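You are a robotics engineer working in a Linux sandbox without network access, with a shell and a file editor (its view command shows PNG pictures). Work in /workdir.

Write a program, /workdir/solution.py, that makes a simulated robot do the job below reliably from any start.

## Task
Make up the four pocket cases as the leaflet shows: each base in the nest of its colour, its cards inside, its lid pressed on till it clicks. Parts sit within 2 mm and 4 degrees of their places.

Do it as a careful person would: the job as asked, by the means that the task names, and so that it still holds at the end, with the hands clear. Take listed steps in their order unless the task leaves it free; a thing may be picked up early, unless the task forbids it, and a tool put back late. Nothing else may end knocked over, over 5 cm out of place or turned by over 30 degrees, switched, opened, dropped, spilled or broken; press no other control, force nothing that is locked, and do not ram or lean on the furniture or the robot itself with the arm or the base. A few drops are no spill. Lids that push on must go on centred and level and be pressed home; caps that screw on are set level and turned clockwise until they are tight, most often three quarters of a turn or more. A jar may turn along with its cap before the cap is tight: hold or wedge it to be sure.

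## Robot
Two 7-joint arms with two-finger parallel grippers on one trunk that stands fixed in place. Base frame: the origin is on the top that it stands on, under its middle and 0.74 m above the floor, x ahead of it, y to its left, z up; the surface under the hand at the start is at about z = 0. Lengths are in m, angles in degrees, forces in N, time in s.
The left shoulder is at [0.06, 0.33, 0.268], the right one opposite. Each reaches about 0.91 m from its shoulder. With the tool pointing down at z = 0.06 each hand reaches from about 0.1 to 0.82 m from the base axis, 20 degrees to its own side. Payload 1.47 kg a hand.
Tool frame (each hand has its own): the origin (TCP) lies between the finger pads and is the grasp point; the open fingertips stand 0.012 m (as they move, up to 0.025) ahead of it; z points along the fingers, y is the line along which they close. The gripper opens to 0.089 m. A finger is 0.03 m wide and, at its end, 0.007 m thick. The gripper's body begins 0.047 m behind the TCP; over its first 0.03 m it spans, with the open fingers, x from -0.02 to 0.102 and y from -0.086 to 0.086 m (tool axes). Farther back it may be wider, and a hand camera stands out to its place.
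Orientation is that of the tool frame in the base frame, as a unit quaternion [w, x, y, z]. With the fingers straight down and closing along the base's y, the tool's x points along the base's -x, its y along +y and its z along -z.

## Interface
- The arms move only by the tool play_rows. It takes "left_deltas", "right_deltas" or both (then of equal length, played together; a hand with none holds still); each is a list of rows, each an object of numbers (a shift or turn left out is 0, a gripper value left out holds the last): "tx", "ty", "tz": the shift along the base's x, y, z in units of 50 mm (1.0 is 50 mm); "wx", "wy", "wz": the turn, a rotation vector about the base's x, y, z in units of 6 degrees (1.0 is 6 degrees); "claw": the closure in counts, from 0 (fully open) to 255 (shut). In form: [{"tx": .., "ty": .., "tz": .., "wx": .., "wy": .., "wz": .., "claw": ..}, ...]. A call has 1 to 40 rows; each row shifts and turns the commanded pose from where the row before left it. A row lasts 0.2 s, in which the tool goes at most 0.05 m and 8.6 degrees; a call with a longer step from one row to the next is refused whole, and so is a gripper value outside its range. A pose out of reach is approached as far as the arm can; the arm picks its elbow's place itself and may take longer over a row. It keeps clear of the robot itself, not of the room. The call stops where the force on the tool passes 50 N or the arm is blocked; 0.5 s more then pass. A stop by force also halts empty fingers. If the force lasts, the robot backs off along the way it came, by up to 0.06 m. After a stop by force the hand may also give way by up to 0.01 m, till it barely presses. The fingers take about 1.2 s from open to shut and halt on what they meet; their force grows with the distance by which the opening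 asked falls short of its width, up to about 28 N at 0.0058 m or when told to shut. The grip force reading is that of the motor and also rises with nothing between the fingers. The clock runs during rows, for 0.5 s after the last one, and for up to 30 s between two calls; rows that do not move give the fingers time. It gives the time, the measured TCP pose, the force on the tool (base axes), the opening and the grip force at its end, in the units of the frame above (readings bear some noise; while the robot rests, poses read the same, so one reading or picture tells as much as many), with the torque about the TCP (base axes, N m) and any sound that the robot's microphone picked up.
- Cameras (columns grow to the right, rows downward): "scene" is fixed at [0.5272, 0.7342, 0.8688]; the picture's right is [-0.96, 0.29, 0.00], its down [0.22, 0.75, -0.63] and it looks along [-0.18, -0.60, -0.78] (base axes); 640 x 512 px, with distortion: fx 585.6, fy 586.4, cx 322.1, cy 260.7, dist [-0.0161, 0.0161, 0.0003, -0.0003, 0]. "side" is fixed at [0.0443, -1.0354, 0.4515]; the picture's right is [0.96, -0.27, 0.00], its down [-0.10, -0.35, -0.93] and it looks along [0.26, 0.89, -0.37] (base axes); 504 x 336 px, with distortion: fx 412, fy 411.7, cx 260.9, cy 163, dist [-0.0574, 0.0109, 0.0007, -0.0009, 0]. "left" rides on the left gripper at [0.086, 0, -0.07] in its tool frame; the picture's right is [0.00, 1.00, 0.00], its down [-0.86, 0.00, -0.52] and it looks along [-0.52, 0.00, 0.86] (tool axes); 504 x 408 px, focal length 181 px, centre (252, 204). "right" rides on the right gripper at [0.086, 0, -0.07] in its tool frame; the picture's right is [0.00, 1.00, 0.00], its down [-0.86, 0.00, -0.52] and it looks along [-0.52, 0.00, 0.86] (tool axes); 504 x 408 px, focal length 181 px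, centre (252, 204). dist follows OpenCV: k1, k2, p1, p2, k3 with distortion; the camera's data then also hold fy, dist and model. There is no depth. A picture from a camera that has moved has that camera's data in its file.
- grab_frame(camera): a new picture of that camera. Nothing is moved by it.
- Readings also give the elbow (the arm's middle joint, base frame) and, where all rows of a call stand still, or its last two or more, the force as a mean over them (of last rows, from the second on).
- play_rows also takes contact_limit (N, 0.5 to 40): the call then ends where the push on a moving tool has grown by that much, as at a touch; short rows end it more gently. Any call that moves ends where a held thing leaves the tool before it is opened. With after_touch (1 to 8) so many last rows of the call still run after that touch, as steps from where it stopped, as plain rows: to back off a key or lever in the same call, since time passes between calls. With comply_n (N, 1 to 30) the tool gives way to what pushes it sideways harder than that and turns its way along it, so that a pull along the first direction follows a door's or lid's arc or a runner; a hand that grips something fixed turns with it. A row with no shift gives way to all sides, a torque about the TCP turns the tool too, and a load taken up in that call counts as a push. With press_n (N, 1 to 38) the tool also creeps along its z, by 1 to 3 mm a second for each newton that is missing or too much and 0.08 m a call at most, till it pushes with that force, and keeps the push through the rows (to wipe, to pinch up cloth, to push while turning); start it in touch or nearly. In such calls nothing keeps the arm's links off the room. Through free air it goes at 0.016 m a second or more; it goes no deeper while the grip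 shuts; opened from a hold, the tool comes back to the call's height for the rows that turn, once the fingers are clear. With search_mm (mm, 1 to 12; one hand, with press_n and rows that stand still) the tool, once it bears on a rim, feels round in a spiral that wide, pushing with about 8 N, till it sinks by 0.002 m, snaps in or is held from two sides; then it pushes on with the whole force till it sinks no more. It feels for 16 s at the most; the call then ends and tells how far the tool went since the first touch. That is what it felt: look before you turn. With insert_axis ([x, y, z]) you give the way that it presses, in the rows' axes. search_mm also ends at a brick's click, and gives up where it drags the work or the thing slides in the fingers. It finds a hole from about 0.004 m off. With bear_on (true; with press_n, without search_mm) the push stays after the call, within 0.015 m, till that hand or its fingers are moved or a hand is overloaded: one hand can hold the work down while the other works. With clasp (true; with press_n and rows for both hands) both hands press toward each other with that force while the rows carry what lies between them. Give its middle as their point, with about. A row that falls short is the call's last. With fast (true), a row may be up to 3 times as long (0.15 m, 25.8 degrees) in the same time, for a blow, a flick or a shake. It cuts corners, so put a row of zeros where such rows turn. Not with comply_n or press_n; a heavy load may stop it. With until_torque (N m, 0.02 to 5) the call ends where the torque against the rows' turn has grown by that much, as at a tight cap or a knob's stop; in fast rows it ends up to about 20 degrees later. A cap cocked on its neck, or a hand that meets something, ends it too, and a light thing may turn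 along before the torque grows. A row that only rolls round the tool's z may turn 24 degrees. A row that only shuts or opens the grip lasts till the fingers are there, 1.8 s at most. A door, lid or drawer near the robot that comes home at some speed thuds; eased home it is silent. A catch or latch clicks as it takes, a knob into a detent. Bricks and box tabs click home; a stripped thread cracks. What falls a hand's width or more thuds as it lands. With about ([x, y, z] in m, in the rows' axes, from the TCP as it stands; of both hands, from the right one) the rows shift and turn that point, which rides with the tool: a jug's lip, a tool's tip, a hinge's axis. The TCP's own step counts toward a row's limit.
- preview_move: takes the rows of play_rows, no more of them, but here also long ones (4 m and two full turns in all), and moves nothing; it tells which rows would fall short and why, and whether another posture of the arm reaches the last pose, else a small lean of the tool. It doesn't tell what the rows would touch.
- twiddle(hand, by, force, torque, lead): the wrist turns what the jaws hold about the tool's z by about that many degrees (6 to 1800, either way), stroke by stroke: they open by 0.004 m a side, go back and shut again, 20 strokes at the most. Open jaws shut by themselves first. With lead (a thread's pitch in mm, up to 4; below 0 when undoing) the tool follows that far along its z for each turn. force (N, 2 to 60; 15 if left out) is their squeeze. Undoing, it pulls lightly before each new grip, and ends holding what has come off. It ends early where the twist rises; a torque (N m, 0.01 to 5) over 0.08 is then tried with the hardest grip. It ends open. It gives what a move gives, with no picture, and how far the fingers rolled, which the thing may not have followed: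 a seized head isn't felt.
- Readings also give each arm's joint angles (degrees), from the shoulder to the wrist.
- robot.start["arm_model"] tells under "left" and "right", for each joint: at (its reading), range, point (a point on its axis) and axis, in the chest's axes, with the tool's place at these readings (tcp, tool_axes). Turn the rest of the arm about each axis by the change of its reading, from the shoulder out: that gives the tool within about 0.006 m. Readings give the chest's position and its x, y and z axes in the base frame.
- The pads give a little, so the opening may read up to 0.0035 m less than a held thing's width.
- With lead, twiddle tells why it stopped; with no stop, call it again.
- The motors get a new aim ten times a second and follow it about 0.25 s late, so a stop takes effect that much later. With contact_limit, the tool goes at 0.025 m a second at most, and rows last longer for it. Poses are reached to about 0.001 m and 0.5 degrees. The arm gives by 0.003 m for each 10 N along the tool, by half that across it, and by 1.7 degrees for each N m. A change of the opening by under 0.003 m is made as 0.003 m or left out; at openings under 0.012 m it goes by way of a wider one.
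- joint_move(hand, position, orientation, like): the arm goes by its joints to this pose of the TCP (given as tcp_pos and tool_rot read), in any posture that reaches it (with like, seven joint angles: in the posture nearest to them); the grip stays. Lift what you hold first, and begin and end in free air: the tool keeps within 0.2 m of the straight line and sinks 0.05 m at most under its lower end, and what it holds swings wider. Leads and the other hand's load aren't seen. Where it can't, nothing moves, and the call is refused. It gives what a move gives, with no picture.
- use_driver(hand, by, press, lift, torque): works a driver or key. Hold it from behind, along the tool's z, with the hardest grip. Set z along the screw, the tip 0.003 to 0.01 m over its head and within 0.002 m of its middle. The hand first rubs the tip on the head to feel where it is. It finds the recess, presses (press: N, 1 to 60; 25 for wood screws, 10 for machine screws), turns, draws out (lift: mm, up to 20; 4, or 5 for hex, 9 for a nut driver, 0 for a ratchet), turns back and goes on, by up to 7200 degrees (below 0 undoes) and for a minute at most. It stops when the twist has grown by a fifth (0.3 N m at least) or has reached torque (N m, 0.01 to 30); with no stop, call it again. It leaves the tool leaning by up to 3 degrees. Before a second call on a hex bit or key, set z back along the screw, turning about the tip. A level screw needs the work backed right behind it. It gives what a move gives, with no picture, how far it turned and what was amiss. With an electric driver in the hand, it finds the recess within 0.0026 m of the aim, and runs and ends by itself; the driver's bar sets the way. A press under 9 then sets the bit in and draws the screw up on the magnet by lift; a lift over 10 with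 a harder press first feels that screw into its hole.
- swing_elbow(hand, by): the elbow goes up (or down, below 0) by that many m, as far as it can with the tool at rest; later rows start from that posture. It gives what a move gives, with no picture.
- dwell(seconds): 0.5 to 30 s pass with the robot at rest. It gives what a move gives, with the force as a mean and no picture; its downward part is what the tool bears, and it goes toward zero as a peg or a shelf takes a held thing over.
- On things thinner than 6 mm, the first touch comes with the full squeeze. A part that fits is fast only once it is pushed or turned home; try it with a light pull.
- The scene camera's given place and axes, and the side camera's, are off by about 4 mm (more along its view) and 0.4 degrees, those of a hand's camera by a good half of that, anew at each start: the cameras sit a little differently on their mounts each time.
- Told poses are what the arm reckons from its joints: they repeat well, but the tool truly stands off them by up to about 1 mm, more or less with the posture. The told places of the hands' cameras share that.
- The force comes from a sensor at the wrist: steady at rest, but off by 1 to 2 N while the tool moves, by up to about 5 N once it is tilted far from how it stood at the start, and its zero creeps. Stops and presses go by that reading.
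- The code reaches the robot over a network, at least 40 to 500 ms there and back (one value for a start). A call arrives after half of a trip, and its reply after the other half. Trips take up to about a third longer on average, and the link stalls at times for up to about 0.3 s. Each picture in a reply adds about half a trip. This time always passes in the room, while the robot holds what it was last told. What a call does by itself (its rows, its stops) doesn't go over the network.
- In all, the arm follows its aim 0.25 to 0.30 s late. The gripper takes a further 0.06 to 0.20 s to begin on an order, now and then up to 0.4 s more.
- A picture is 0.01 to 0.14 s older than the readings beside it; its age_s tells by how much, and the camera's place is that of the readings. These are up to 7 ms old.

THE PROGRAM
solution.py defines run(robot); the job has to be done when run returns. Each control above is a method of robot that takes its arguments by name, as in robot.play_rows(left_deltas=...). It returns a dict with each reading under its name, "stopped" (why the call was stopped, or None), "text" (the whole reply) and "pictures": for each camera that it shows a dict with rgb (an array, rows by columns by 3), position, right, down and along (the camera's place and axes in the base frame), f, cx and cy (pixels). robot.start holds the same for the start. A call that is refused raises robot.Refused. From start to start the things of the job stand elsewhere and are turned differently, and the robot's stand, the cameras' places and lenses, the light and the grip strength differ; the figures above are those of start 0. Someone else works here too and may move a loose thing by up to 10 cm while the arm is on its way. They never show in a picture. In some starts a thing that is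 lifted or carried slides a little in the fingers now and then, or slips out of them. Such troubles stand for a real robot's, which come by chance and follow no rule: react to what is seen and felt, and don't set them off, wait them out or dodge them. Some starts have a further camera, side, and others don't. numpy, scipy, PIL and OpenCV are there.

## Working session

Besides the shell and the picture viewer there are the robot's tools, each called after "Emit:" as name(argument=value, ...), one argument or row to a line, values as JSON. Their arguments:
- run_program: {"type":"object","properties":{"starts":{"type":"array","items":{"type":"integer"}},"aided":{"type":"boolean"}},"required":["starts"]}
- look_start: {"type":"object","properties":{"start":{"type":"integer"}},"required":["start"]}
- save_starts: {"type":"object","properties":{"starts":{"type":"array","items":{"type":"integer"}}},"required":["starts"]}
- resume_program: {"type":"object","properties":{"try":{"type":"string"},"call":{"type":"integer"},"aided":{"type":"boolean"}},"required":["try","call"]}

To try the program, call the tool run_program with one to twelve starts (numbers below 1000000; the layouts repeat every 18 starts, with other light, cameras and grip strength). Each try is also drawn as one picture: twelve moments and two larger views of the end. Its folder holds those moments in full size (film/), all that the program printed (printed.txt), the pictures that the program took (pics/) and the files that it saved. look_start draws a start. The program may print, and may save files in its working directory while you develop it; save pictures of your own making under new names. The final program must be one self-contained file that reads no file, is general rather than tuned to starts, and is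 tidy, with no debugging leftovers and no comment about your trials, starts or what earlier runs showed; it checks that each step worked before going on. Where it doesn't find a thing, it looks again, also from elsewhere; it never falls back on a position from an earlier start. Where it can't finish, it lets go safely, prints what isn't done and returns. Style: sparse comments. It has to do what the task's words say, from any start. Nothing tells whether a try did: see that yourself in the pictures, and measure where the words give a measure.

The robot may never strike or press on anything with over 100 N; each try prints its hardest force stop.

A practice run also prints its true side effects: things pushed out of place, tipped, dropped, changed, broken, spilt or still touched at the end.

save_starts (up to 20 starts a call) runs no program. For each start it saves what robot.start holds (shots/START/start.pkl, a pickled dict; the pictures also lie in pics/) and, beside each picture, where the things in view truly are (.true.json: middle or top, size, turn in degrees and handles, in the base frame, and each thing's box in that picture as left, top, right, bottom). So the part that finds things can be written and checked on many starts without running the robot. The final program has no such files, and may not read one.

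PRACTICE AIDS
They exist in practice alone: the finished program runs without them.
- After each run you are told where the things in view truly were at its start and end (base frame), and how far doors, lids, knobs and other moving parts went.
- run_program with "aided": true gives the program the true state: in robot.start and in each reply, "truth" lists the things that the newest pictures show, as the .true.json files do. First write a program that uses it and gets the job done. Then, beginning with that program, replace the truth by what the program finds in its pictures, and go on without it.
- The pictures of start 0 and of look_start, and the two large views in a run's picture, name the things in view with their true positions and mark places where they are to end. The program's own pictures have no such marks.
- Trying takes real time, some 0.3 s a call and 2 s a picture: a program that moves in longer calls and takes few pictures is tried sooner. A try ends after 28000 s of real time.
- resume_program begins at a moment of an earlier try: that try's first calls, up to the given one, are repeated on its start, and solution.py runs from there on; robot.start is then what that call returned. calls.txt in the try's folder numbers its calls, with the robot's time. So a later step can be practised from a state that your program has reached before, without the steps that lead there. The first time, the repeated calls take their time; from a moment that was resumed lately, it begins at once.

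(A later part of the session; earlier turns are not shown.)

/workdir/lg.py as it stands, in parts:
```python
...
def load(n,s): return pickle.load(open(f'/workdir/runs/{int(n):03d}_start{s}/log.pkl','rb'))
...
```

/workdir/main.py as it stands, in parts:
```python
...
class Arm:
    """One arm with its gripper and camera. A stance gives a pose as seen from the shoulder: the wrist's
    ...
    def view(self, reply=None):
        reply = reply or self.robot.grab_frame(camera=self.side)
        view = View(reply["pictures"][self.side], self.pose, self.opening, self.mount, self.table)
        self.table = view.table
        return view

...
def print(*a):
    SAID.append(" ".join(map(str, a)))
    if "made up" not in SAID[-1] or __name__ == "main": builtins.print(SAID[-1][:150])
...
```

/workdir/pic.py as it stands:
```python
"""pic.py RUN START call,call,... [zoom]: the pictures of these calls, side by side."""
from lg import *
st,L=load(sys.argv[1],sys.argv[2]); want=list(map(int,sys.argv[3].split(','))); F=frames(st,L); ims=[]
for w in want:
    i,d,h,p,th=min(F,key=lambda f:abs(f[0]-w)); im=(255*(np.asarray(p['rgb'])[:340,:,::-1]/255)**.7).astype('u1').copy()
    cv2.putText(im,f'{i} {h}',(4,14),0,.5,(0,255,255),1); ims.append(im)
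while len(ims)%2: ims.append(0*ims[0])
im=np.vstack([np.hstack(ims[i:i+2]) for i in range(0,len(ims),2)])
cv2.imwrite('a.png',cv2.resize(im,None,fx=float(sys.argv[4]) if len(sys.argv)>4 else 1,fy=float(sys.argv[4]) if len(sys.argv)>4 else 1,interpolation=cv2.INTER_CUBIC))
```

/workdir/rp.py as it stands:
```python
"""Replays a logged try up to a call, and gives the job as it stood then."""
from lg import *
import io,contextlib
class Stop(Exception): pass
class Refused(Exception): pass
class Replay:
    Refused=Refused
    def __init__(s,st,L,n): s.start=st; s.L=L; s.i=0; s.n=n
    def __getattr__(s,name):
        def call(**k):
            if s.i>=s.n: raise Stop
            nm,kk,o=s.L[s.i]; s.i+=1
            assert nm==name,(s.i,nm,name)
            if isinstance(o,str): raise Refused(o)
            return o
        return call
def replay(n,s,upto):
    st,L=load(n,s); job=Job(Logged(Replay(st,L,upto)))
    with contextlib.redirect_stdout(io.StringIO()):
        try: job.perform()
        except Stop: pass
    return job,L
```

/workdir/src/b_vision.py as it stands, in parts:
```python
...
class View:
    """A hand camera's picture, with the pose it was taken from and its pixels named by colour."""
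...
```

Emit:
run_program(
  starts=[293959,765740,61347,185209,133730,438761,553513,291056,449349,641627,120461,677220],
)

```text
start 293959: the program ran to its end; ended at 13358 s after 10054 calls; force stops 0; side effects: none; picture: runs/026_start293959/film.png
truly, at the start (base frame, m): red pocket case base middle [0.27, -0.186, 0.009], turned -88.0 degrees; white card pack middle [0.576, 0.298, 0.011], turned -142.0 degrees; blue pocket case base middle [0.144, 0.209, 0.009], turned -138.0 degrees; yellow card pack middle [0.398, -0.279, 0.011], turned -71.0 degrees; green pocket case base middle [0.437, 0.221, 0.009], turned -171.0 degrees; pink card pack middle [0.131, -0.194, 0.011], turned -146.0 degrees; black pocket case base middle [0.401, -0.13, 0.009], turned -101.0 degrees; teal card pack middle [0.312, 0.256, 0.011], turned -168.0 degrees; red pocket case lid middle [0.202, -0.418, 0.013], turned 136.0 degrees; blue pocket case lid middle [0.403, 0.417, 0.013], turned -161.0 degrees; green pocket case lid middle [0.132, 0.458, 0.013], turned 36.0 degrees; black pocket case lid middle [0.405, -0.444, 0.013], turned -43.0 degrees; leaflet middle [0.633, -0.04, 0.133], turned -86.0 degrees
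truly, at the end (base frame, m): red pocket case base middle [0.417, 0.103, 0.018], turned -90.0 degrees; white card pack middle [0.417, 0.103, 0.025], turned -90.0 degrees; blue pocket case base middle [0.417, -0.002, 0.018], turned -90.0 degrees; yellow card pack middle [0.398, -0.279, 0.011], turned -71.0 degrees; green pocket case base middle [0.293, 0.102, 0.018], turned 90.0 degrees; pink card pack middle [0.293, 0.102, 0.025], turned -90.0 degrees; black pocket case base middle [0.293, -0.001, 0.018], turned -90.0 degrees; teal card pack middle [0.293, -0.002, 0.025], turned -90.0 degrees; red pocket case lid middle [0.417, 0.103, 0.027], turned -90.0 degrees; blue pocket case lid middle [0.403, 0.417, 0.013], turned -161.0 degrees; green pocket case lid middle [0.293, 0.102, 0.027], turned -90.0 degrees; black pocket case lid middle [0.293, -0.001, 0.027], turned 90.0 degrees
blue base: neither hand can take it as it lies
blue base: it has shifted in the fingers
pink card pack: it slipped out of the fingers
yellow card pack: it couldn't be approached
yellow card pack: it couldn't be approached
yellow card pack: it couldn't be approached
yellow card pack: it couldn't be approached
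yellow card pack: it couldn't be approached
yellow card pack: it couldn't be approached
yellow card pack: it couldn't be approached
yellow card pack: it couldn't be approached
yellow card pack: it couldn't be approached
yellow card pack: it couldn't be approached
yellow card pack: it couldn't be approached
yellow card pack: it couldn't be approached
black lid: it couldn't be approached
black lid: it couldn't be approached
black lid: it couldn't be approached
black lid: it couldn't be approached
black lid: it couldn't be approached
black lid: it couldn't be approached
black lid: it couldn't be approached
black lid: it couldn't be approached
black lid: it couldn't be approached
black lid: it couldn't be approached
yellow card pack: it couldn't be approached
yellow card pack: it couldn't be approached
yellow card pack: it couldn't be approached
yellow card pack: it couldn't be approached
yellow card pack: it couldn't be approached
yellow card pack: it couldn't be approached
yellow card pack: it couldn't be approached
yellow card pack: it couldn't be approached
yellow card pack: it couldn't be approached
yellow card pack: it couldn't be approached
yellow card pack: it couldn't be approached
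yellow card pack: it couldn't be approached
The blue case still lacks its card pack, lid.

start 765740: the program ran to its end; ended at 464 s after 288 calls; force stops 0; side effects: none; picture: runs/026_start765740/film.png
truly, at the start (base frame, m): red pocket case base middle [0.114, -0.072, 0.009], turned -3.0 degrees; white card pack middle [0.372, 0.347, 0.011], turned -94.0 degrees; blue pocket case base middle [0.215, 0.229, 0.009], turned 88.0 degrees; yellow card pack middle [0.311, -0.297, 0.011], turned -111.0 degrees; green pocket case base middle [0.42, 0.225, 0.009], turned -122.0 degrees; pink card pack middle [0.215, -0.184, 0.011], turned 99.0 degrees; black pocket case base middle [0.407, -0.174, 0.009], turned -36.0 degrees; teal card pack middle [0.268, 0.352, 0.011], turned -159.0 degrees; red pocket case lid middle [0.22, -0.427, 0.013], turned -26.0 degrees; blue pocket case lid middle [0.346, 0.495, 0.013], turned 136.0 degrees; green pocket case lid middle [0.109, 0.448, 0.013], turned 122.0 degrees; black pocket case lid middle [0.374, -0.469, 0.013], turned 103.0 degrees; leaflet middle [0.609, 0.06, 0.133], turned -90.0 degrees
truly, at the end (base frame, m): red pocket case base middle [0.367, 0.102, 0.018], turned -90.0 degrees; white card pack middle [0.367, 0.102, 0.025], turned -90.0 degrees; blue pocket case base middle [0.367, -0.002, 0.018], turned 90.0 degrees; yellow card pack middle [0.368, -0.003, 0.025], turned -90.0 degrees; green pocket case base middle [0.243, 0.102, 0.018], turned -90.0 degrees; pink card pack middle [0.244, 0.102, 0.025], turned -90.0 degrees; black pocket case base middle [0.243, -0.001, 0.018], turned 90.0 degrees; teal card pack middle [0.243, -0.001, 0.025], turned -90.0 degrees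; red pocket case lid middle [0.367, 0.102, 0.027], turned 90.0 degrees; blue pocket case lid middle [0.367, -0.002, 0.027], turned 90.0 degrees; green pocket case lid middle [0.243, 0.102, 0.027], turned 90.0 degrees; black pocket case lid middle [0.243, -0.001, 0.027], turned -90.0 degrees

start 61347: the program ran to its end; ended at 540 s after 383 calls; force stops 0; side effects: none; picture: runs/026_start61347/film.png
truly, at the start (base frame, m): red pocket case base middle [0.326, -0.176, 0.009], turned -88.0 degrees; white card pack middle [0.334, 0.583, 0.011], turned 10.0 degrees; blue pocket case base middle [0.274, 0.344, 0.009], turned 23.0 degrees; yellow card pack middle [0.067, -0.204, 0.011], turned 97.0 degrees; green pocket case base middle [0.429, 0.344, 0.009], turned -108.0 degrees; pink card pack middle [0.277, -0.282, 0.011], turned 165.0 degrees; black pocket case base middle [0.433, -0.055, 0.009], turned -80.0 degrees; teal card pack middle [0.175, 0.412, 0.011], turned 10.0 degrees; red pocket case lid middle [0.148, 0.058, 0.013], turned 22.0 degrees; blue pocket case lid middle [0.461, 0.637, 0.013], turned -107.0 degrees; green pocket case lid middle [0.194, 0.656, 0.013], turned 15.0 degrees; black pocket case lid middle [0.458, -0.196, 0.013], turned 118.0 degrees; leaflet middle [0.639, 0.071, 0.133], turned -92.0 degrees
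truly, at the end (base frame, m): red pocket case base middle [0.417, 0.203, 0.018], turned -90.0 degrees; white card pack middle [0.418, 0.202, 0.025], turned -90.0 degrees; blue pocket case base middle [0.417, 0.098, 0.018], turned -90.0 degrees; green pocket case base middle [0.293, 0.202, 0.018], turned -90.0 degrees; pink card pack middle [0.293, 0.202, 0.025], turned -90.0 degrees; black pocket case base middle [0.293, 0.099, 0.018], turned -90.0 degrees; teal card pack middle [0.293, 0.098, 0.025], turned -90.0 degrees; red pocket case lid middle [0.417, 0.203, 0.027], turned 90.0 degrees; blue pocket case lid middle [0.417, 0.098, 0.027], turned -90.0 degrees; green pocket case lid middle [0.293, 0.202, 0.027], turned -90.0 degrees; black pocket case lid middle [0.293, 0.099, 0.027], turned 90.0 degrees
green base: it didn't go in
yellow card pack: it slipped out of the fingers
green lid: it has shifted in the fingers

start 185209: the program ran to its end; ended at 484 s after 296 calls; force stops 0; side effects: none; picture: runs/026_start185209/film.png
truly, at the start (base frame, m): red pocket case base middle [0.136, -0.009, 0.009], turned -155.0 degrees; white card pack middle [0.484, 0.509, 0.011], turned -71.0 degrees; blue pocket case base middle [0.26, 0.392, 0.009], turned 150.0 degrees; yellow card pack middle [0.358, -0.048, 0.011], turned -135.0 degrees; green pocket case base middle [0.403, 0.415, 0.009], turned -97.0 degrees; pink card pack middle [0.253, -0.101, 0.011], turned -23.0 degrees; black pocket case base middle [0.371, -0.173, 0.009], turned 4.0 degrees; teal card pack middle [0.118, 0.441, 0.011], turned -100.0 degrees; red pocket case lid middle [0.06, -0.14, 0.013], turned 124.0 degrees; blue pocket case lid middle [0.266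, 0.519, 0.013], turned -108.0 degrees; green pocket case lid middle [0.16, 0.66, 0.013], turned -90.0 degrees; black pocket case lid middle [0.097, 0.12, 0.013], turned 161.0 degrees; leaflet middle [0.589, 0.215, 0.133], turned -93.0 degrees
truly, at the end (base frame, m): red pocket case base middle [0.367, 0.252, 0.018], turned -90.0 degrees; white card pack middle [0.368, 0.252, 0.025], turned -90.0 degrees; blue pocket case base middle [0.367, 0.148, 0.018], turned 90.0 degrees; green pocket case base middle [0.243, 0.252, 0.018], turned -90.0 degrees; pink card pack middle [0.243, 0.252, 0.025], turned -90.0 degrees; black pocket case base middle [0.243, 0.149, 0.018], turned 90.0 degrees; teal card pack middle [0.243, 0.149, 0.025], turned -90.0 degrees; red pocket case lid middle [0.367, 0.252, 0.027], turned -90.0 degrees; blue pocket case lid middle [0.367, 0.148, 0.027], turned -90.0 degrees; green pocket case lid middle [0.243, 0.252, 0.027], turned 90.0 degrees; black pocket case lid middle [0.243, 0.149, 0.027], turned 90.0 degrees

start 133730: the program ran to its end; ended at 784 s after 469 calls; force stops 0; side effects: none; picture: runs/026_start133730/film.png
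truly, at the start (base frame, m): red pocket case base middle [0.12, -0.096, 0.009], turned 96.0 degrees; white card pack middle [0.433, 0.445, 0.011], turned 169.0 degrees; blue pocket case base middle [0.215, 0.34, 0.009], turned 41.0 degrees; yellow card pack middle [0.356, -0.223, 0.011], turned 35.0 degrees; green pocket case base middle [0.362, 0.295, 0.009], turned -88.0 degrees; pink card pack middle [0.163, -0.198, 0.011], turned -98.0 degrees; black pocket case base middle [0.286, -0.088, 0.009], turned 18.0 degrees; teal card pack middle [0.019, 0.459, 0.011], turned -1.0 degrees; red pocket case lid middle [0.227, -0.338, 0.013], turned -133.0 degrees; blue pocket case lid middle [0.409, 0.554, 0.013], turned -91.0 degrees; green pocket case lid middle [0.21, 0.529, 0.013], turned 9.0 degrees; black pocket case lid middle [0.384, -0.392, 0.013], turned -37.0 degrees; leaflet middle [0.588, 0.078, 0.133], turned -95.0 degrees
truly, at the end (base frame, m): red pocket case base middle [0.367, 0.152, 0.018], turned 90.0 degrees; white card pack middle [0.367, 0.152, 0.025], turned -90.0 degrees; blue pocket case base middle [0.367, 0.048, 0.018], turned -90.0 degrees; yellow card pack middle [0.367, 0.048, 0.025], turned -90.0 degrees; green pocket case base middle [0.243, 0.152, 0.018], turned -90.0 degrees; pink card pack middle [0.243, 0.151, 0.025], turned -90.0 degrees; black pocket case base middle [0.243, 0.048, 0.018], turned 90.0 degrees; red pocket case lid middle [0.367, 0.152, 0.027], turned -90.0 degrees; blue pocket case lid middle [0.367, 0.048, 0.027], turned -90.0 degrees; green pocket case lid middle [0.243, 0.152, 0.027], turned -90.0 degrees; black pocket case lid middle [0.243, 0.048, 0.027], turned 90.0 degrees
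blue base: it slipped out of the fingers
red base: it slipped out of the fingers
white card pack: it slipped out of the fingers
yellow card pack: it slipped out of the fingers
blue lid: it slipped out of the fingers

start 438761: the program ran to its end; ended at 827 s after 455 calls; force stops 0; side effects: none; picture: runs/026_start438761/film.png
truly, at the start (base frame, m): red pocket case base middle [0.112, -0.009, 0.009], turned -176.0 degrees; white card pack middle [0.45, 0.399, 0.011], turned 75.0 degrees; blue pocket case base middle [0.187, 0.248, 0.009], turned 171.0 degrees; yellow card pack middle [0.319, -0.259, 0.011], turned -103.0 degrees; green pocket case base middle [0.36, 0.229, 0.009], turned 75.0 degrees; pink card pack middle [0.036, -0.204, 0.011], turned 57.0 degrees; black pocket case base middle [0.309, -0.156, 0.009], turned -180.0 degrees; teal card pack middle [0.188, 0.372, 0.011], turned -114.0 degrees; red pocket case lid middle [0.205, -0.367, 0.013], turned 25.0 degrees; blue pocket case lid middle [0.421, 0.537, 0.013], turned -22.0 degrees; green pocket case lid middle [0.234, 0.511, 0.013], turned -173.0 degrees; black pocket case lid middle [0.341, -0.424, 0.013], turned -6.0 degrees; leaflet middle [0.59, 0.071, 0.133], turned -86.0 degrees
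truly, at the end (base frame, m): red pocket case base middle [0.367, 0.103, 0.018], turned -90.0 degrees; white card pack middle [0.367, 0.103, 0.025], turned -90.0 degrees; blue pocket case base middle [0.367, -0.002, 0.018], turned 90.0 degrees; yellow card pack middle [0.368, -0.002, 0.025], turned -90.0 degrees; green pocket case base middle [0.243, 0.102, 0.018], turned 90.0 degrees; pink card pack middle [0.244, 0.102, 0.025], turned -90.0 degrees; black pocket case base middle [0.243, -0.002, 0.018], turned -90.0 degrees; teal card pack middle [0.244, -0.002, 0.025], turned -90.0 degrees; red pocket case lid middle [0.367, 0.103, 0.027], turned 90.0 degrees; blue pocket case lid middle [0.367, -0.002, 0.027], turned -90.0 degrees; green pocket case lid middle [0.243, 0.102, 0.027], turned 90.0 degrees; black pocket case lid middle [0.243, -0.002, 0.027], turned 90.0 degrees
black base: it slipped out of the fingers
red base: it slipped out of the fingers
red base: the fingers didn't shut on it

start 553513: the program ran to its end; ended at 517 s after 367 calls; force stops 0; side effects: none; picture: runs/026_start553513/film.png
truly, at the start (base frame, m): red pocket case base middle [0.472, -0.391, 0.009], turned 121.0 degrees; white card pack middle [0.289, 0.125, 0.011], turned 112.0 degrees; blue pocket case base middle [0.191, -0.186, 0.009], turned 124.0 degrees; yellow card pack middle [0.769, -0.263, 0.011], turned 138.0 degrees; green pocket case base middle [0.327, 0.003, 0.009], turned 149.0 degrees; pink card pack middle [0.371, -0.501, 0.011], turned -134.0 degrees; black pocket case base middle [0.61, -0.333, 0.009], turned 61.0 degrees; teal card pack middle [0.18, 0.023, 0.011], turned -24.0 degrees; red pocket case lid middle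 [0.516, -0.55, 0.013], turned 163.0 degrees; blue pocket case lid middle [0.163, 0.194, 0.013], turned -1.0 degrees; green pocket case lid middle [0.0, 0.125, 0.013], turned 131.0 degrees; black pocket case lid middle [0.724, -0.466, 0.013], turned 40.0 degrees; leaflet middle [0.616, 0.0, 0.133], turned -41.0 degrees
truly, at the end (base frame, m): red pocket case base middle [0.436, -0.128, 0.018], turned 135.0 degrees; white card pack middle [0.435, -0.128, 0.025], turned -45.0 degrees; blue pocket case base middle [0.509, -0.202, 0.018], turned 135.0 degrees; yellow card pack middle [0.509, -0.201, 0.025], turned -45.0 degrees; green pocket case base middle [0.348, -0.216, 0.018], turned 135.0 degrees; pink card pack middle [0.348, -0.216, 0.025], turned -45.0 degrees; black pocket case base middle [0.421, -0.289, 0.018], turned 135.0 degrees; teal card pack middle [0.421, -0.289, 0.025], turned -45.0 degrees; red pocket case lid middle [0.436, -0.128, 0.027], turned 135.0 degrees; blue pocket case lid middle [0.509, -0.202, 0.027], turned -45.0 degrees; green pocket case lid middle [0.348, -0.216, 0.027], turned 135.0 degrees; black pocket case lid middle [0.421, -0.289, 0.027], turned 135.0 degrees; leaflet middle [0.616, 0.0, 0.133], turned -41.0 degrees
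blue base: the arm didn't get down to it
black base: it has shifted in the fingers
red lid: it slipped out of the fingers
black lid: it has shifted in the fingers

start 291056: the program ran to its end; ended at 709 s after 407 calls; force stops 0; side effects: none; picture: runs/026_start291056/film.png
truly, at the start (base frame, m): red pocket case base middle [0.2, -0.324, 0.009], turned -27.0 degrees; white card pack middle [0.459, 0.192, 0.011], turned -53.0 degrees; blue pocket case base middle [0.258, 0.064, 0.009], turned 97.0 degrees; yellow card pack middle [0.48, -0.436, 0.011], turned -22.0 degrees; green pocket case base middle [0.392, 0.071, 0.009], turned 112.0 degrees; pink card pack middle [0.145, -0.463, 0.011], turned -156.0 degrees; black pocket case base middle [0.326, -0.374, 0.009], turned -145.0 degrees; teal card pack middle [0.095, 0.035, 0.011], turned -174.0 degrees; red pocket case lid middle [0.283, -0.54, 0.013], turned 135.0 degrees; blue pocket case lid middle [0.393, 0.34, 0.013], turned -41.0 degrees; green pocket case lid middle [0.225, 0.237, 0.013], turned -18.0 degrees; black pocket case lid middle [0.581, -0.544, 0.013], turned -98.0 degrees; leaflet middle [0.62, -0.136, 0.133], turned -100.0 degrees
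truly, at the end (base frame, m): red pocket case base middle [0.417, -0.098, 0.018], turned -90.0 degrees; white card pack middle [0.417, -0.097, 0.025], turned -90.0 degrees; blue pocket case base middle [0.417, -0.203, 0.018], turned 90.0 degrees; yellow card pack middle [0.418, -0.202, 0.025], turned -90.0 degrees; green pocket case base middle [0.293, -0.098, 0.018], turned 90.0 degrees; pink card pack middle [0.293, -0.097, 0.025], turned -90.0 degrees; black pocket case base middle [0.293, -0.202, 0.018], turned -90.0 degrees; teal card pack middle [0.293, -0.202, 0.025], turned -90.0 degrees; red pocket case lid middle [0.417, -0.098, 0.027], turned -90.0 degrees; blue pocket case lid middle [0.417, -0.203, 0.027], turned -90.0 degrees; green pocket case lid middle [0.293, -0.098, 0.027], turned -90.0 degrees; black pocket case lid middle [0.293, -0.202, 0.027], turned -90.0 degrees
white card pack: it slipped out of the fingers
white card pack: it slipped out of the fingers
black lid: it didn't go in
blue lid: it has shifted in the fingers

start 449349: the program ran to its end; ended at 571 s after 307 calls; force stops 0; side effects: none; picture: runs/026_start449349/film.png
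truly, at the start (base frame, m): red pocket case base middle [0.096, -0.217, 0.009], turned -78.0 degrees; white card pack middle [0.406, 0.257, 0.011], turned -82.0 degrees; blue pocket case base middle [0.169, 0.087, 0.009], turned -90.0 degrees; yellow card pack middle [0.457, -0.26, 0.011], turned 2.0 degrees; green pocket case base middle [0.411, 0.144, 0.009], turned 29.0 degrees; pink card pack middle [0.252, -0.384, 0.011], turned -178.0 degrees; black pocket case base middle [0.232, -0.245, 0.009], turned -169.0 degrees; teal card pack middle [0.193, 0.24, 0.011], turned -78.0 degrees; red pocket case lid middle [0.174, -0.548, 0.013], turned 104.0 degrees; blue pocket case lid middle [0.443, 0.407, 0.013], turned 26.0 degrees; green pocket case lid middle [0.187, 0.383, 0.013], turned 31.0 degrees; black pocket case lid middle [0.53, -0.462, 0.013], turned 173.0 degrees; leaflet middle [0.646, -0.092, 0.133], turned -87.0 degrees
truly, at the end (base frame, m): red pocket case base middle [0.417, 0.003, 0.018], turned -90.0 degrees; white card pack middle [0.417, 0.003, 0.025], turned -90.0 degrees; blue pocket case base middle [0.417, -0.102, 0.018], turned -90.0 degrees; yellow card pack middle [0.418, -0.102, 0.025], turned -90.0 degrees; green pocket case base middle [0.293, 0.002, 0.018], turned 90.0 degrees; pink card pack middle [0.293, 0.002, 0.025], turned -90.0 degrees; black pocket case base middle [0.294, -0.101, 0.018], turned -90.0 degrees; teal card pack middle [0.294, -0.102, 0.025], turned -90.0 degrees; red pocket case lid middle [0.417, 0.003, 0.027], turned -90.0 degrees; blue pocket case lid middle [0.417, -0.102, 0.027], turned -90.0 degrees; green pocket case lid middle [0.293, 0.002, 0.027], turned -90.0 degrees; black pocket case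 lid middle [0.294, -0.101, 0.027], turned -90.0 degrees

start 641627: the program ran to its end; ended at 550 s after 352 calls; force stops 0; side effects: none; picture: runs/026_start641627/film.png
truly, at the start (base frame, m): red pocket case base middle [0.224, -0.436, 0.009], turned 179.0 degrees; white card pack middle [0.268, 0.25, 0.011], turned -103.0 degrees; blue pocket case base middle [0.099, -0.181, 0.009], turned 133.0 degrees; yellow card pack middle [0.308, -0.577, 0.011], turned 37.0 degrees; green pocket case base middle [0.385, -0.049, 0.009], turned -136.0 degrees; pink card pack middle [0.103, -0.469, 0.011], turned -134.0 degrees; black pocket case base middle [0.41, -0.475, 0.009], turned -92.0 degrees; teal card pack middle [0.126, 0.031, 0.011], turned 145.0 degrees; red pocket case lid middle [0.239, -0.73, 0.013], turned -16.0 degrees; blue pocket case lid middle [0.422, 0.243, 0.013], turned 19.0 degrees; green pocket case lid middle [0.252, 0.147, 0.013], turned -89.0 degrees; black pocket case lid middle [0.485, -0.582, 0.013], turned 114.0 degrees; leaflet middle [0.627, -0.139, 0.133], turned -97.0 degrees
truly, at the end (base frame, m): red pocket case base middle [0.417, -0.198, 0.018], turned -90.0 degrees; white card pack middle [0.418, -0.198, 0.025], turned -90.0 degrees; blue pocket case base middle [0.417, -0.302, 0.018], turned 90.0 degrees; yellow card pack middle [0.417, -0.302, 0.025], turned -90.0 degrees; green pocket case base middle [0.293, -0.198, 0.018], turned -90.0 degrees; pink card pack middle [0.294, -0.198, 0.025], turned -90.0 degrees; black pocket case base middle [0.293, -0.302, 0.018], turned -90.0 degrees; teal card pack middle [0.294, -0.301, 0.025], turned -90.0 degrees; red pocket case lid middle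 [0.417, -0.198, 0.027], turned 90.0 degrees; blue pocket case lid middle [0.417, -0.302, 0.027], turned -90.0 degrees; green pocket case lid middle [0.293, -0.198, 0.027], turned -90.0 degrees; black pocket case lid middle [0.293, -0.302, 0.027], turned 90.0 degrees; green card pocket middle [0.248, 1.078, 0.025], turned -10.0 degrees
black base: it didn't go in

start 120461: the program ran to its end; ended at 471 s after 319 calls; force stops 0; side effects: none; picture: runs/026_start120461/film.png
truly, at the start (base frame, m): red pocket case base middle [0.34, -0.379, 0.009], turned -176.0 degrees; white card pack middle [0.311, 0.091, 0.011], turned -12.0 degrees; blue pocket case base middle [0.17, -0.073, 0.009], turned -5.0 degrees; yellow card pack middle [0.264, -0.633, 0.011], turned 31.0 degrees; green pocket case base middle [0.414, 0.058, 0.009], turned 156.0 degrees; pink card pack middle [0.426, -0.658, 0.011], turned 47.0 degrees; black pocket case base middle [0.466, -0.313, 0.009], turned 50.0 degrees; teal card pack middle [0.162, 0.088, 0.011], turned 14.0 degrees; red pocket case lid middle [0.122, -0.45, 0.013], turned 131.0 degrees; blue pocket case lid middle [0.458, 0.227, 0.013], turned 42.0 degrees; green pocket case lid middle [0.241, 0.27, 0.013], turned -6.0 degrees; black pocket case lid middle [0.427, -0.469, 0.013], turned 2.0 degrees; leaflet middle [0.645, -0.149, 0.133], turned -92.0 degrees
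truly, at the end (base frame, m): red pocket case base middle [0.418, -0.097, 0.018], turned -90.0 degrees; white card pack middle [0.418, -0.097, 0.025], turned -90.0 degrees; blue pocket case base middle [0.418, -0.202, 0.018], turned -90.0 degrees; yellow card pack middle [0.418, -0.202, 0.025], turned -90.0 degrees; green pocket case base middle [0.294, -0.097, 0.018], turned 90.0 degrees; pink card pack middle [0.294, -0.097, 0.025], turned -90.0 degrees; black pocket case base middle [0.294, -0.202, 0.018], turned 90.0 degrees; teal card pack middle [0.293, -0.202, 0.025], turned -90.0 degrees; red pocket case lid middle [0.418, -0.097, 0.027], turned -90.0 degrees; blue pocket case lid middle [0.418, -0.202, 0.027], turned -90.0 degrees; green pocket case lid middle [0.294, -0.097, 0.027], turned -90.0 degrees; black pocket case lid middle [0.294, -0.202, 0.027], turned 90.0 degrees
teal card pack: it has shifted in the fingers
red lid: it slipped out of the fingers
black lid: it has shifted in the fingers

start 677220: the program ran to its end; ended at 528 s after 263 calls; force stops 0; side effects: none; picture: runs/026_start677220/film.png
truly, at the start (base frame, m): red pocket case base middle [0.162, -0.076, 0.009], turned -141.0 degrees; white card pack middle [0.499, 0.336, 0.011], turned -29.0 degrees; blue pocket case base middle [0.134, 0.158, 0.009], turned 86.0 degrees; yellow card pack middle [0.259, -0.377, 0.011], turned -34.0 degrees; green pocket case base middle [0.369, 0.262, 0.009], turned -88.0 degrees; pink card pack middle [0.226, -0.21, 0.011], turned 12.0 degrees; black pocket case base middle [0.439, -0.123, 0.009], turned 95.0 degrees; teal card pack middle [0.423, 0.577, 0.011], turned -96.0 degrees; red pocket case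 lid middle [0.428, -0.489, 0.013], turned -97.0 degrees; blue pocket case lid middle [0.456, 0.473, 0.013], turned -88.0 degrees; green pocket case lid middle [0.239, 0.376, 0.013], turned 162.0 degrees; black pocket case lid middle [0.382, -0.252, 0.013], turned 155.0 degrees; leaflet middle [0.65, -0.005, 0.133], turned -92.0 degrees
truly, at the end (base frame, m): red pocket case base middle [0.417, 0.102, 0.018], turned -90.0 degrees; white card pack middle [0.417, 0.102, 0.025], turned -90.0 degrees; blue pocket case base middle [0.418, -0.002, 0.018], turned 90.0 degrees; yellow card pack middle [0.417, -0.002, 0.025], turned -90.0 degrees; green pocket case base middle [0.293, 0.102, 0.018], turned -90.0 degrees; pink card pack middle [0.293, 0.102, 0.025], turned -90.0 degrees; black pocket case base middle [0.294, -0.001, 0.018], turned 90.0 degrees; red pocket case lid middle [0.417, 0.102, 0.027], turned -90.0 degrees; blue pocket case lid middle [0.418, -0.002, 0.027], turned -90.0 degrees; green pocket case lid middle [0.293, 0.102, 0.027], turned 90.0 degrees; black pocket case lid middle [0.294, -0.001, 0.027], turned -90.0 degrees
yellow card pack: the arm didn't get down to it
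```

```bash
cd /workdir; ls -la runs/026_start293959/ | head; grep -n -m1 "approached" runs/026_start293959/say.txt; sed -n '1,200p' runs/026_start293959/say.txt | cut -c1-165 | sed 's/ 0.0 0.0)/)/g; s/0\.0000/0/g' | grep -v -E "hover|in hand|down " | head -110
```

```text
total 1640444
drwxr-xr-x   4 agent agent       4096 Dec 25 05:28 .
drwxr-xr-x 128 agent agent       4096 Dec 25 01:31 ..
-rw-r--r--   1 agent agent     255516 Jan  1  1970 calls.txt
drwxr-xr-x   2 agent agent       4096 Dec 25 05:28 film
-rw-r--r--   1 agent agent    1213724 Jan  1  1970 film.png
-rw-r--r--   1 agent agent 1677841149 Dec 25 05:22 log.pkl
drwxr-xr-x   2 agent agent     200704 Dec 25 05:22 pics
-rw-r--r--   1 agent agent       1606 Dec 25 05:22 printed.txt
-rw-r--r--   1 agent agent     177762 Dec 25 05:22 say.txt
225:yellow card pack: it couldn't be approached
[6 11] calib left 0.87 (0.3518 0.0498 0 | 0.0) [ 0.   0.7 -1.2  0.   0.   0. ]
[9 15] calib left 0.88 (0.3550 0.0503 0 | 0.0) [-0.7  3.2  0.4 -0.   0.   0. ]
[12 20] calib left 0.87 (0.3549 0.0503 0 | 0.0) [-0.7  3.3  0.3 -0.   0.   0.1]
[20 37] calib right 0.91 (0.3531 0.0512 0 | -0.1) [-0.  -0.1  0.1  0.1 -0.1 -0.1]
[23 42] calib right 0.92 (0.3550 0.0497 0 | -0.1) [-0.8  1.7  1.4  0.1 -0.1 -0.1]
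[26 46] calib right 0.91 (0.3549 0.0498 0 | -0.1) [-0.6  1.5  1.4  0.1 -0.2 -0.1]
[29 50] lookout right [75.    0.42  0.24 90.  ] 9
[33 56] lookout right [-25.     0.28   0.24  90.  ] 10
[39 65] lookout left [ 75.     0.28   0.24 225.  ] 10
[42 71] lookout left [  0.     0.42   0.24 135.  ] 10
[48 80] lookout right [-75.     0.28   0.24 135.  ] 10
[53 88] lookout right [ 0.    0.55  0.24 45.  ] 11
[58 95] lookout right [50.    0.55  0.24 45.  ] 10
[61 98] lookout right [50.    0.55  0.24 90.  ] 15
[64 102] lookout right [25.    0.28  0.24 90.  ] 10
[70 114] lookout left [ 75.     0.55   0.24 225.  ] 12
[75 121] lookout left [  0.     0.55   0.24 225.  ] 10
[78 124] lookout left [-25.     0.28   0.24 270.  ] 11
[84 134] lookout right [-75.     0.42   0.24 135.  ] 14
[87 138] lookout right [-50.     0.55   0.24 135.  ] 11
[92 147] lookout right [ 75.     0.42   0.24 225.  ] 14
[98 160] lookout left [ 50.     0.42   0.24 270.  ] 12
[101 162] lookout left [ 25.     0.42   0.24 315.  ] 12
[106 170] lookout left [-75.     0.42   0.24 315.  ] 12
[106 170] things [('blue', 'l', 2.5), ('green', 'b', 1.3), ('teal', 'c', 2.0), ('red', 'b', 2.1), ('blue', 'b', 1.0), ('red', 'l', 1.3), ('black', 'l', 1.4), ('green
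[106 170] == base blue
[110 180] plan right (0.1441 0.2094 0.0001 | 132.0 -0.0 -0.0) grip (-5.6 0.0 32.4 | 180.0 15.0 0.0) 0.075 turn None ev -1.9 w 1.0 [ 75.     0.5  236.96]
[115 191] plan right (0.1452 0.2106 -0.0001 | 131.9 -0.0 0.0) grip (-5.6 0.0 32.4 | 180.0 15.0 0.0) 0.075 turn None ev -3.9 w 3.1 [ 74.93   0.51 237.02]
[121 199] == base blue
[125 206]     right stopped in row 17 (right hand) F None [0.1533 0.1153 0.0325] [0.0, 0.2, 0.5]
[129 208] plan right (0.1499 0.1199 -0 | 119.0 -0.0 -0.0) grip (0.0 0.0 29.3 | 180.0) 0.075 turn 0 ev -6.3 w 4.4 [ 78.69   0.46 220.36]
[134 212] lookout right [ 75.     0.42   0.24 225.  ] 11
[137 216] lookout right [ 75.     0.42   0.24 315.  ] 14
[138 216] plan right (0.1513 0.1184 -0 | 119.8) grip (0.0 0.0 29.3 | 180.0) 0.075 turn 0 ev -0.8 w 2.6 [ 78.49   0.46 221.32]
[143 223] lookout right [ 75.     0.42   0.24 225.  ] 11
[146 228] lookout right [ 75.     0.42   0.24 315.  ] 12
[147 228] plan right (0.1506 0.1185 -0 | -61.6 -0.0 -0.0) grip (0.0 0.0 29.3 | 0.0) 0.075 turn 180 ev -0.6 w 2.2 [ 78.58   0.46 219.81]
[152 234] lookout right [ 75.     0.42   0.24 225.  ] 12
[155 238] lookout right [ 75.     0.42   0.24 315.  ] 12
[156 238] plan right (0.1505 0.1184 -0 | 119.0 0.0 -0.0) grip (0.0 0.0 29.3 | 180.0) 0.075 turn 0 ev -0.7 w 2.3 [ 78.59   0.46 220.4 ]
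[161 245] lookout right [ 75.     0.42   0.24 225.  ] 15
[171 270]     left stopped in row 5 (left hand) F None [0.1503 0.12   0.0292] [-0.2, 0.1, 0.6]
[172 272]   dragged (0.1495 0.1199 0.0288 | 119.3) (0.1033 0.1008 0.0288 | 119.3) (0.1042 0.1003 0.0293 | 119.5)
blue base: neither hand can take it as it lies
[173 274] == base blue
[183 284]   stray (0.1047 0.1008 -0.0010 | 119.5 0.7 -0.6) score 0.91 sup 0.69
[183 284]   side (0.1203 0.0970 -0.0205 | -43.2 -32.4 4.9) score 0.65 sup 0.41
[184 284] plan left (0.1046 0.1011 -0.0001 | -60.4) grip (0.0 0.0 29.3 | 180.0) 0.075 turn 0 ev -4.7 w 2.6 [-78.98   0.23 198.6 ]
[189 299]   felt 0.0085
[198 312]   slid? 0.52 0.73
blue base: it has shifted in the fingers
[198 312] == base blue
[202 319]     left stopped in row 16 (left hand) F None [ 0.1496 -0.0005  0.0323] [0.1, 0.5, 0.8]
[206 321] plan left (0.1494 -0.0004 0 | -0.2 0.0 -0.0) grip (0.0 0.0 29.3 | 180.0) 0.075 turn 0 ev -6.9 w 3.9 [-74.86   0.34 254.63]
[211 328]   felt 0.0088
[222 343]     left stopped in row 11 (left hand) F None [ 0.4175 -0.0019  0.0385] [-0.1, 0.5, 0.7]
[227 347] == base green
[228 347] plan left (0.4361 0.2188 0 | -80.7 0.0 -0.0) grip (0.0 0.0 29.3 | 0.0) 0.075 turn 180 ev -6.0 w 1.6 [-16.47   0.39 295.78]
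[238 365]     left stopped in row 9 (left hand) F None [0.2932 0.1019 0.0418] [0.4, 0.5, 0.1]
[239 367]     left stopped in row 6 (left hand) F None [0.2916 0.1016 0.0432] [0.3, 0.0, 0.5]
[240 369]     left stopped in row 6 (left hand) F None [0.294  0.1018 0.0423] [-0.4, 0.4, 1.2]
[241 371]     left stopped in row 8 (left hand) F None [0.2926 0.1012 0.0427] [0.2, 0.5, 0.7]
[242 374]     left stopped in row 10 (left hand) F None [0.2932 0.1024 0.0385] [0.0, 0.7, 0.7]
[245 376] == base red
[246 376] plan left (0.2694 -0.1855 0 | 2.5) grip (0.0 0.0 29.3 | 180.0) 0.075 turn 0 ev -7.6 w 1.6 [-67.89   0.56 250.43]
[256 392]     left stopped in row 9 (left hand) F None [0.4169 0.1014 0.0427] [0.1, 0.5, 0.5]
[257 394]     left stopped in row 6 (left hand) F None [0.4145 0.1018 0.0432] [0.3, 0.2, 1.3]
[258 396]     left stopped in row 8 (left hand) F None [0.4177 0.1022 0.0427] [-0.3, 0.3, 0.3]
[259 398]     left stopped in row 8 (left hand) F None [0.4162 0.1004 0.0435] [0.0, 0.4, 0.9]
[260 400]     left stopped in row 9 (left hand) F None [0.4172 0.1028 0.0388] [-0.4, 0.4, 0.6]
[263 403] == base black
[264 403] plan left (0.4049 -0.1027 -0 | -179.7) grip (0.0 0.0 29.3 | 0.0) 0.068 turn 180 ev -1.6 w 0.8 [-51.44   0.55 231.7 ]
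[267 406] plan left (0.4014 -0.1297 -0.0002 | 169.3) grip (0.0 0.0 29.3 | 0.0) 0.075 turn 180 ev -3.4 w 2.8 [-53.4    0.57 222.69]
[277 420]     left stopped in row 11 (left hand) F None [ 0.2933 -0.0019  0.0382] [0.4, 0.0, 0.8]
[280 422] == card pack black
[281 422] plan left (0.3116 0.2560 -0.0002 | -77.9 0.0 -0.0) grip (0.0 0.0 37.1 | 180.0) 0.066 turn 0 ev 0.0 w 3.3 [-16.39   0.26 118.48]
[291 438]     left stopped in row 14 (left hand) F None [ 0.2937 -0.0021  0.0522] [0.2, -0.1, 1.3]
[294 441] == card pack red
[295 441] plan left (0.5757 0.2977 0.0001 | -52.1 -0.0 0.0) grip (0.0 0.0 37.1 | 0.0) 0.066 turn 0 ev 0.0 w 2.4 [ -3.58   0.52 311.5 ]
[306 468]     left stopped in row 15 (left hand) F None [0.4169 0.1024 0.0515] [0.1, 0.0, 1.0]
[311 473] == card pack green
[312 473] plan left (0.1314 -0.1936 0 | -55.6 0.0 -0.0) grip (0.0 0.0 37.1 | 0.0) 0.066 turn 0 ev 0.0 w 3.1 [-82.23   0.53  26.65]
[320 484]     left stopped in row 7 (left hand): the held thing left the tool; the commanded pose is now the measured one None [ 0.2128 -0.0505  0.0918] [0.1, 0.0, 0
pink card pack: it slipped out of the fingers
[320 484] == card pack green
[333 495]   stray (0.1694 -0.0910 0.0002 | -45.3 -0.1 -0.1) score 0.96 sup 0.87
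[333 495]   side (0.1661 -0.0954 -0.0219 | -45.7 -0.9 -28.5) score 0.72 sup 0.59
[334 495] plan left (0.1694 -0.0910 0.0001 | -45.2) grip (0.0 0.0 37.1 | 180.0) 0.066 turn 0 ev 0.0 w 3.9 [-75.44   0.43 210.2 ]
[336 502]   print 0.094
[344 514]     left stopped in row 14 (left hand) F None [0.2921 0.1024 0.0524] [0.4, 0.3, 1.0]
[347 516] == card pack blue
[351 526] plan right (0.3971 -0.2784 0 | 19.0 -0.0 -0.0) grip (0.0 0.0 37.1 | 180.0) 0.066 turn 0 ev 0.0 w 3.1 [  8.71   0.34 190.32]
[358 534] lookout right [ 25.     0.42   0.24 135.  ] 4
[361 537] lookout right [25.    0.28  0.24 90.  ] 4
[365 542] lookout right [-100.      0.28    0.24   90.  ] 4
[369 550] lookout right [75.    0.28  0.24 90.  ] 5
[372 552] lookout right [75.    0.42  0.24 90.  ] 4
[375 555] lookout right [50.    0.55  0.24 90.  ] 7
[378 559] lookout right [ 50.     0.55   0.24 180.  ] 5
[381 562] lookout right [ 75.     0.28   0.24 225.  ] 4
[384 566] lookout right [ 75.     0.28   0.24 315.  ] 5
[388 571] lookout right [  0.     0.28   0.24 315.  ] 6
[392 577] lookout right [-100.      0.28    0.24  270.  ] 5
[396 582] lookout left [ 75.     0.28   0.24 225.  ] 4
[399 590] lookout left [-25.     0.28   0.24  90.  ] 4
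[402 593] lookout left [-75.     0.28   0.24  45.  ] 4
[408 607] lookout right [-25.     0.42   0.24 270.  ] 7
[412 611] lookout right [ 25.     0.28   0.24 270.  ] 6
[416 614] lookout right [ 50.     0.28   0.24 225.  ] 4
[422 627] lookout left [100.     0.28   0.24  90.  ] 4
```

```bash
cd /workdir; cat > q.py <<'EOF'
from lg import *
st,L=load(26,293959); os.rename('runs/026_start293959/log.pkl','runs/026_start293959/big.pkl')
pickle.dump((st,L[:700]),open('runs/026_start293959/log.pkl','wb'))
EOF
python3 q.py; rm runs/026_start293959/big.pkl; rm -rf runs/026_start293959/pics; python3 pic.py 26 293959 26,128,131,355,296,64 1
```

```text
(no output)
```

View /workdir/a.png

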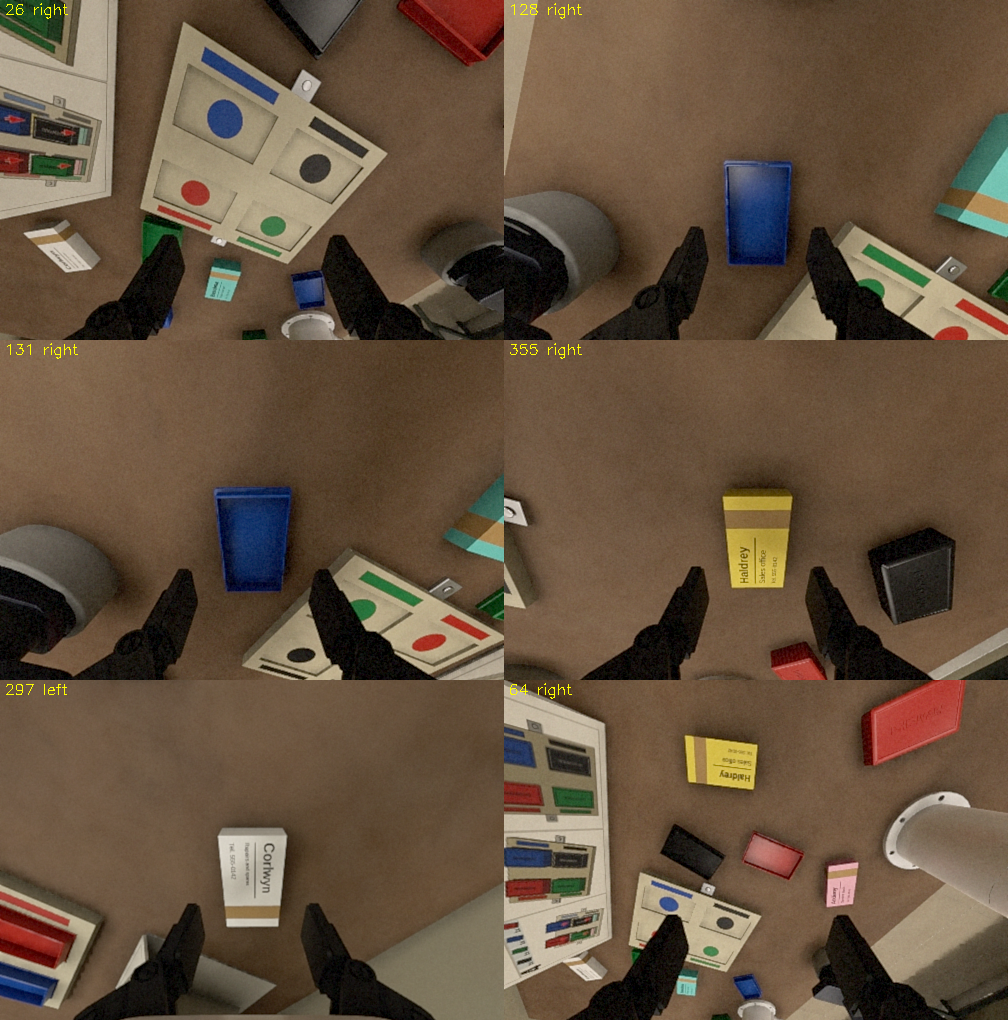

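```bash
cd /workdir; cat > q.py <<'EOF'
from rp import *
job,L=replay(26,293959,356)
PAL=np.array([(128,128,128),(40,40,40),(60,100,150),(150,220,220),(0,140,255),(0,0,255),(255,0,0),(0,255,0),(90,0,90),(255,255,255),(0,255,255),(200,150,255),(200,200,0)],'u1')
for a in job.arms: print(a.side,a.table,np.log(a.table[::2]/a.table[1]))
arm=job.arms[1]
st=job.robot.start
p=L[354][2]['pictures']['right']; v=View(p,arm.pose,arm.opening,arm.mount,arm.table)
px=np.asarray(p['rgb'],float)[60:120,100:400].reshape(-1,3); m=np.median(px,0)+1; print('table here',m,np.log(m[::2]/m[1]))
a0=Arm(job.robot,'right'); v0=a0.view(st); print('first',a0.table,np.log(a0.table[::2]/a0.table[1]))
im=np.vstack([np.hstack([(255*(x.rgb[...,::-1]/255)**.7).astype('u1'),PAL[x.labels]])[:340] for x in (v0,v)]); cv2.imwrite('a.png',im)
EOF
OMP_NUM_THREADS=1 python3 q.py 2>&1 | tail -8
```

```text
left [76.7082  54.93014 36.15174] [ 0.33394638 -0.41833717]
right [21.464167 19.00454  14.24967 ] [ 0.12170699 -0.28794414]
table here [72. 50. 32.] [ 0.36464311 -0.4462871 ]
first [158.3372  140.19293 105.11715] [ 0.12170743 -0.28794414]
```

View /workdir/a.png

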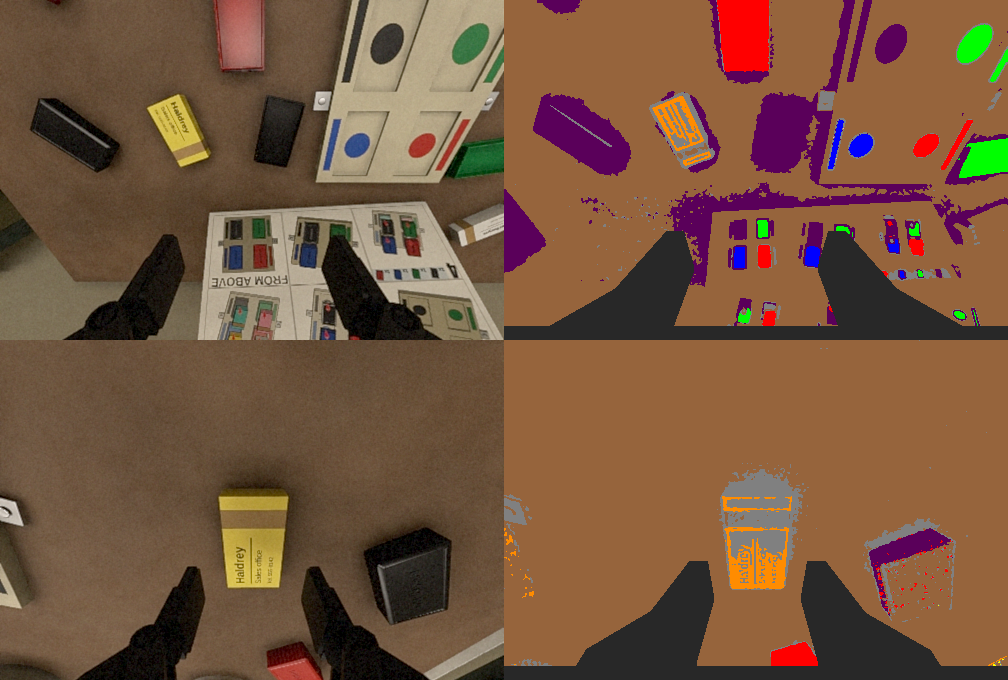

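```bash
cd /workdir; ls shots | wc -l; ls shots | tr '\n' ' ' | cut -c1-400; du -sh shots; cat ts2.py | head -30
```

```text
36
0 1 10 11 12 13 14 15 16 17 18 19 2 20 21 22 23 24 25 26 27 28 29 3 30 31 32 33 34 35 4 5 6 7 8 9 
141M	shots
from lg import *
import re,collections
C=collections.Counter(); ex={}
for s in (19,20,21,25,29,31,32,35):
    st,L=load(13,s)
    for i,(n,k,o) in enumerate(L):
        if 'search_mm' in k:
            extra={x:y for x,y in o.items() if not x.startswith(('left_','right_','chest')) and x not in('text','pictures','truth','time_s')}
            tail=[l for l in o['text'].splitlines() if not l.startswith(('left_','right_','chest','time_s'))]
            key=re.sub(r'-?[0-9.]+|left|right','#',str(tail)); C[key]+=1; ex[key]=(s,i+1,tail,list(extra))
    if s==19:
        for i in range(44,52): n,k,o=L[i]; print(i+1,n,{x:y for x,y in k.items() if 'deltas' not in x},len(k.get('right_deltas',[])),o.get('right_tcp_pos'),o.get('right_ft_force'),o.get('right_opening'))
    del L
for k,n in C.most_common(): print(n,str(ex[k])[:700])
```

Emit:
save_starts(
  starts=[2000,2001,2002,2003,2004,2005,2006,2007,2008,2009,2010,2011,2012,2013,2014,2015,2016,2017,2018,2019],
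)

```text
shots/2000: start.pkl, pics/000_scene.true.json, pics/000_right.true.json, pics/000_left.true.json, pics/000_side.true.json
shots/2001: start.pkl, pics/000_scene.true.json, pics/000_right.true.json, pics/000_left.true.json, pics/000_side.true.json
shots/2002: start.pkl, pics/000_scene.true.json, pics/000_right.true.json, pics/000_left.true.json, pics/000_side.true.json
shots/2003: start.pkl, pics/000_scene.true.json, pics/000_right.true.json, pics/000_left.true.json, pics/000_side.true.json
shots/2004: start.pkl, pics/000_scene.true.json, pics/000_right.true.json, pics/000_left.true.json, pics/000_side.true.json
shots/2005: start.pkl, pics/000_scene.true.json, pics/000_right.true.json, pics/000_left.true.json, pics/000_side.true.json
shots/2006: start.pkl, pics/000_scene.true.json, pics/000_right.true.json, pics/000_left.true.json, pics/000_side.true.json
shots/2007: start.pkl, pics/000_scene.true.json, pics/000_right.true.json, pics/000_left.true.json, pics/000_side.true.json
shots/2008: start.pkl, pics/000_scene.true.json, pics/000_right.true.json, pics/000_left.true.json, pics/000_side.true.json
shots/2009: start.pkl, pics/000_scene.true.json, pics/000_right.true.json, pics/000_left.true.json, pics/000_side.true.json
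shots/2010: start.pkl, pics/000_scene.true.json, pics/000_right.true.json, pics/000_left.true.json, pics/000_side.true.json
shots/2011: start.pkl, pics/000_scene.true.json, pics/000_right.true.json, pics/000_left.true.json, pics/000_side.true.json
shots/2012: start.pkl, pics/000_scene.true.json, pics/000_right.true.json, pics/000_left.true.json, pics/000_side.true.json
shots/2013: start.pkl, pics/000_scene.true.json, pics/000_right.true.json, pics/000_left.true.json, pics/000_side.true.json
shots/2014: start.pkl, pics/000_scene.true.json, pics/000_right.true.json, pics/000_left.true.json, pics/000_side.true.json
shots/2015: start.pkl, pics/000_scene.true.json, pics/000_right.true.json, pics/000_left.true.json, pics/000_side.true.json
shots/2016: start.pkl, pics/000_scene.true.json, pics/000_right.true.json, pics/000_left.true.json, pics/000_side.true.json
shots/2017: start.pkl, pics/000_scene.true.json, pics/000_right.true.json, pics/000_left.true.json, pics/000_side.true.json
shots/2018: start.pkl, pics/000_scene.true.json, pics/000_right.true.json, pics/000_left.true.json, pics/000_side.true.json
shots/2019: start.pkl, pics/000_scene.true.json, pics/000_right.true.json, pics/000_left.true.json, pics/000_side.true.json
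```

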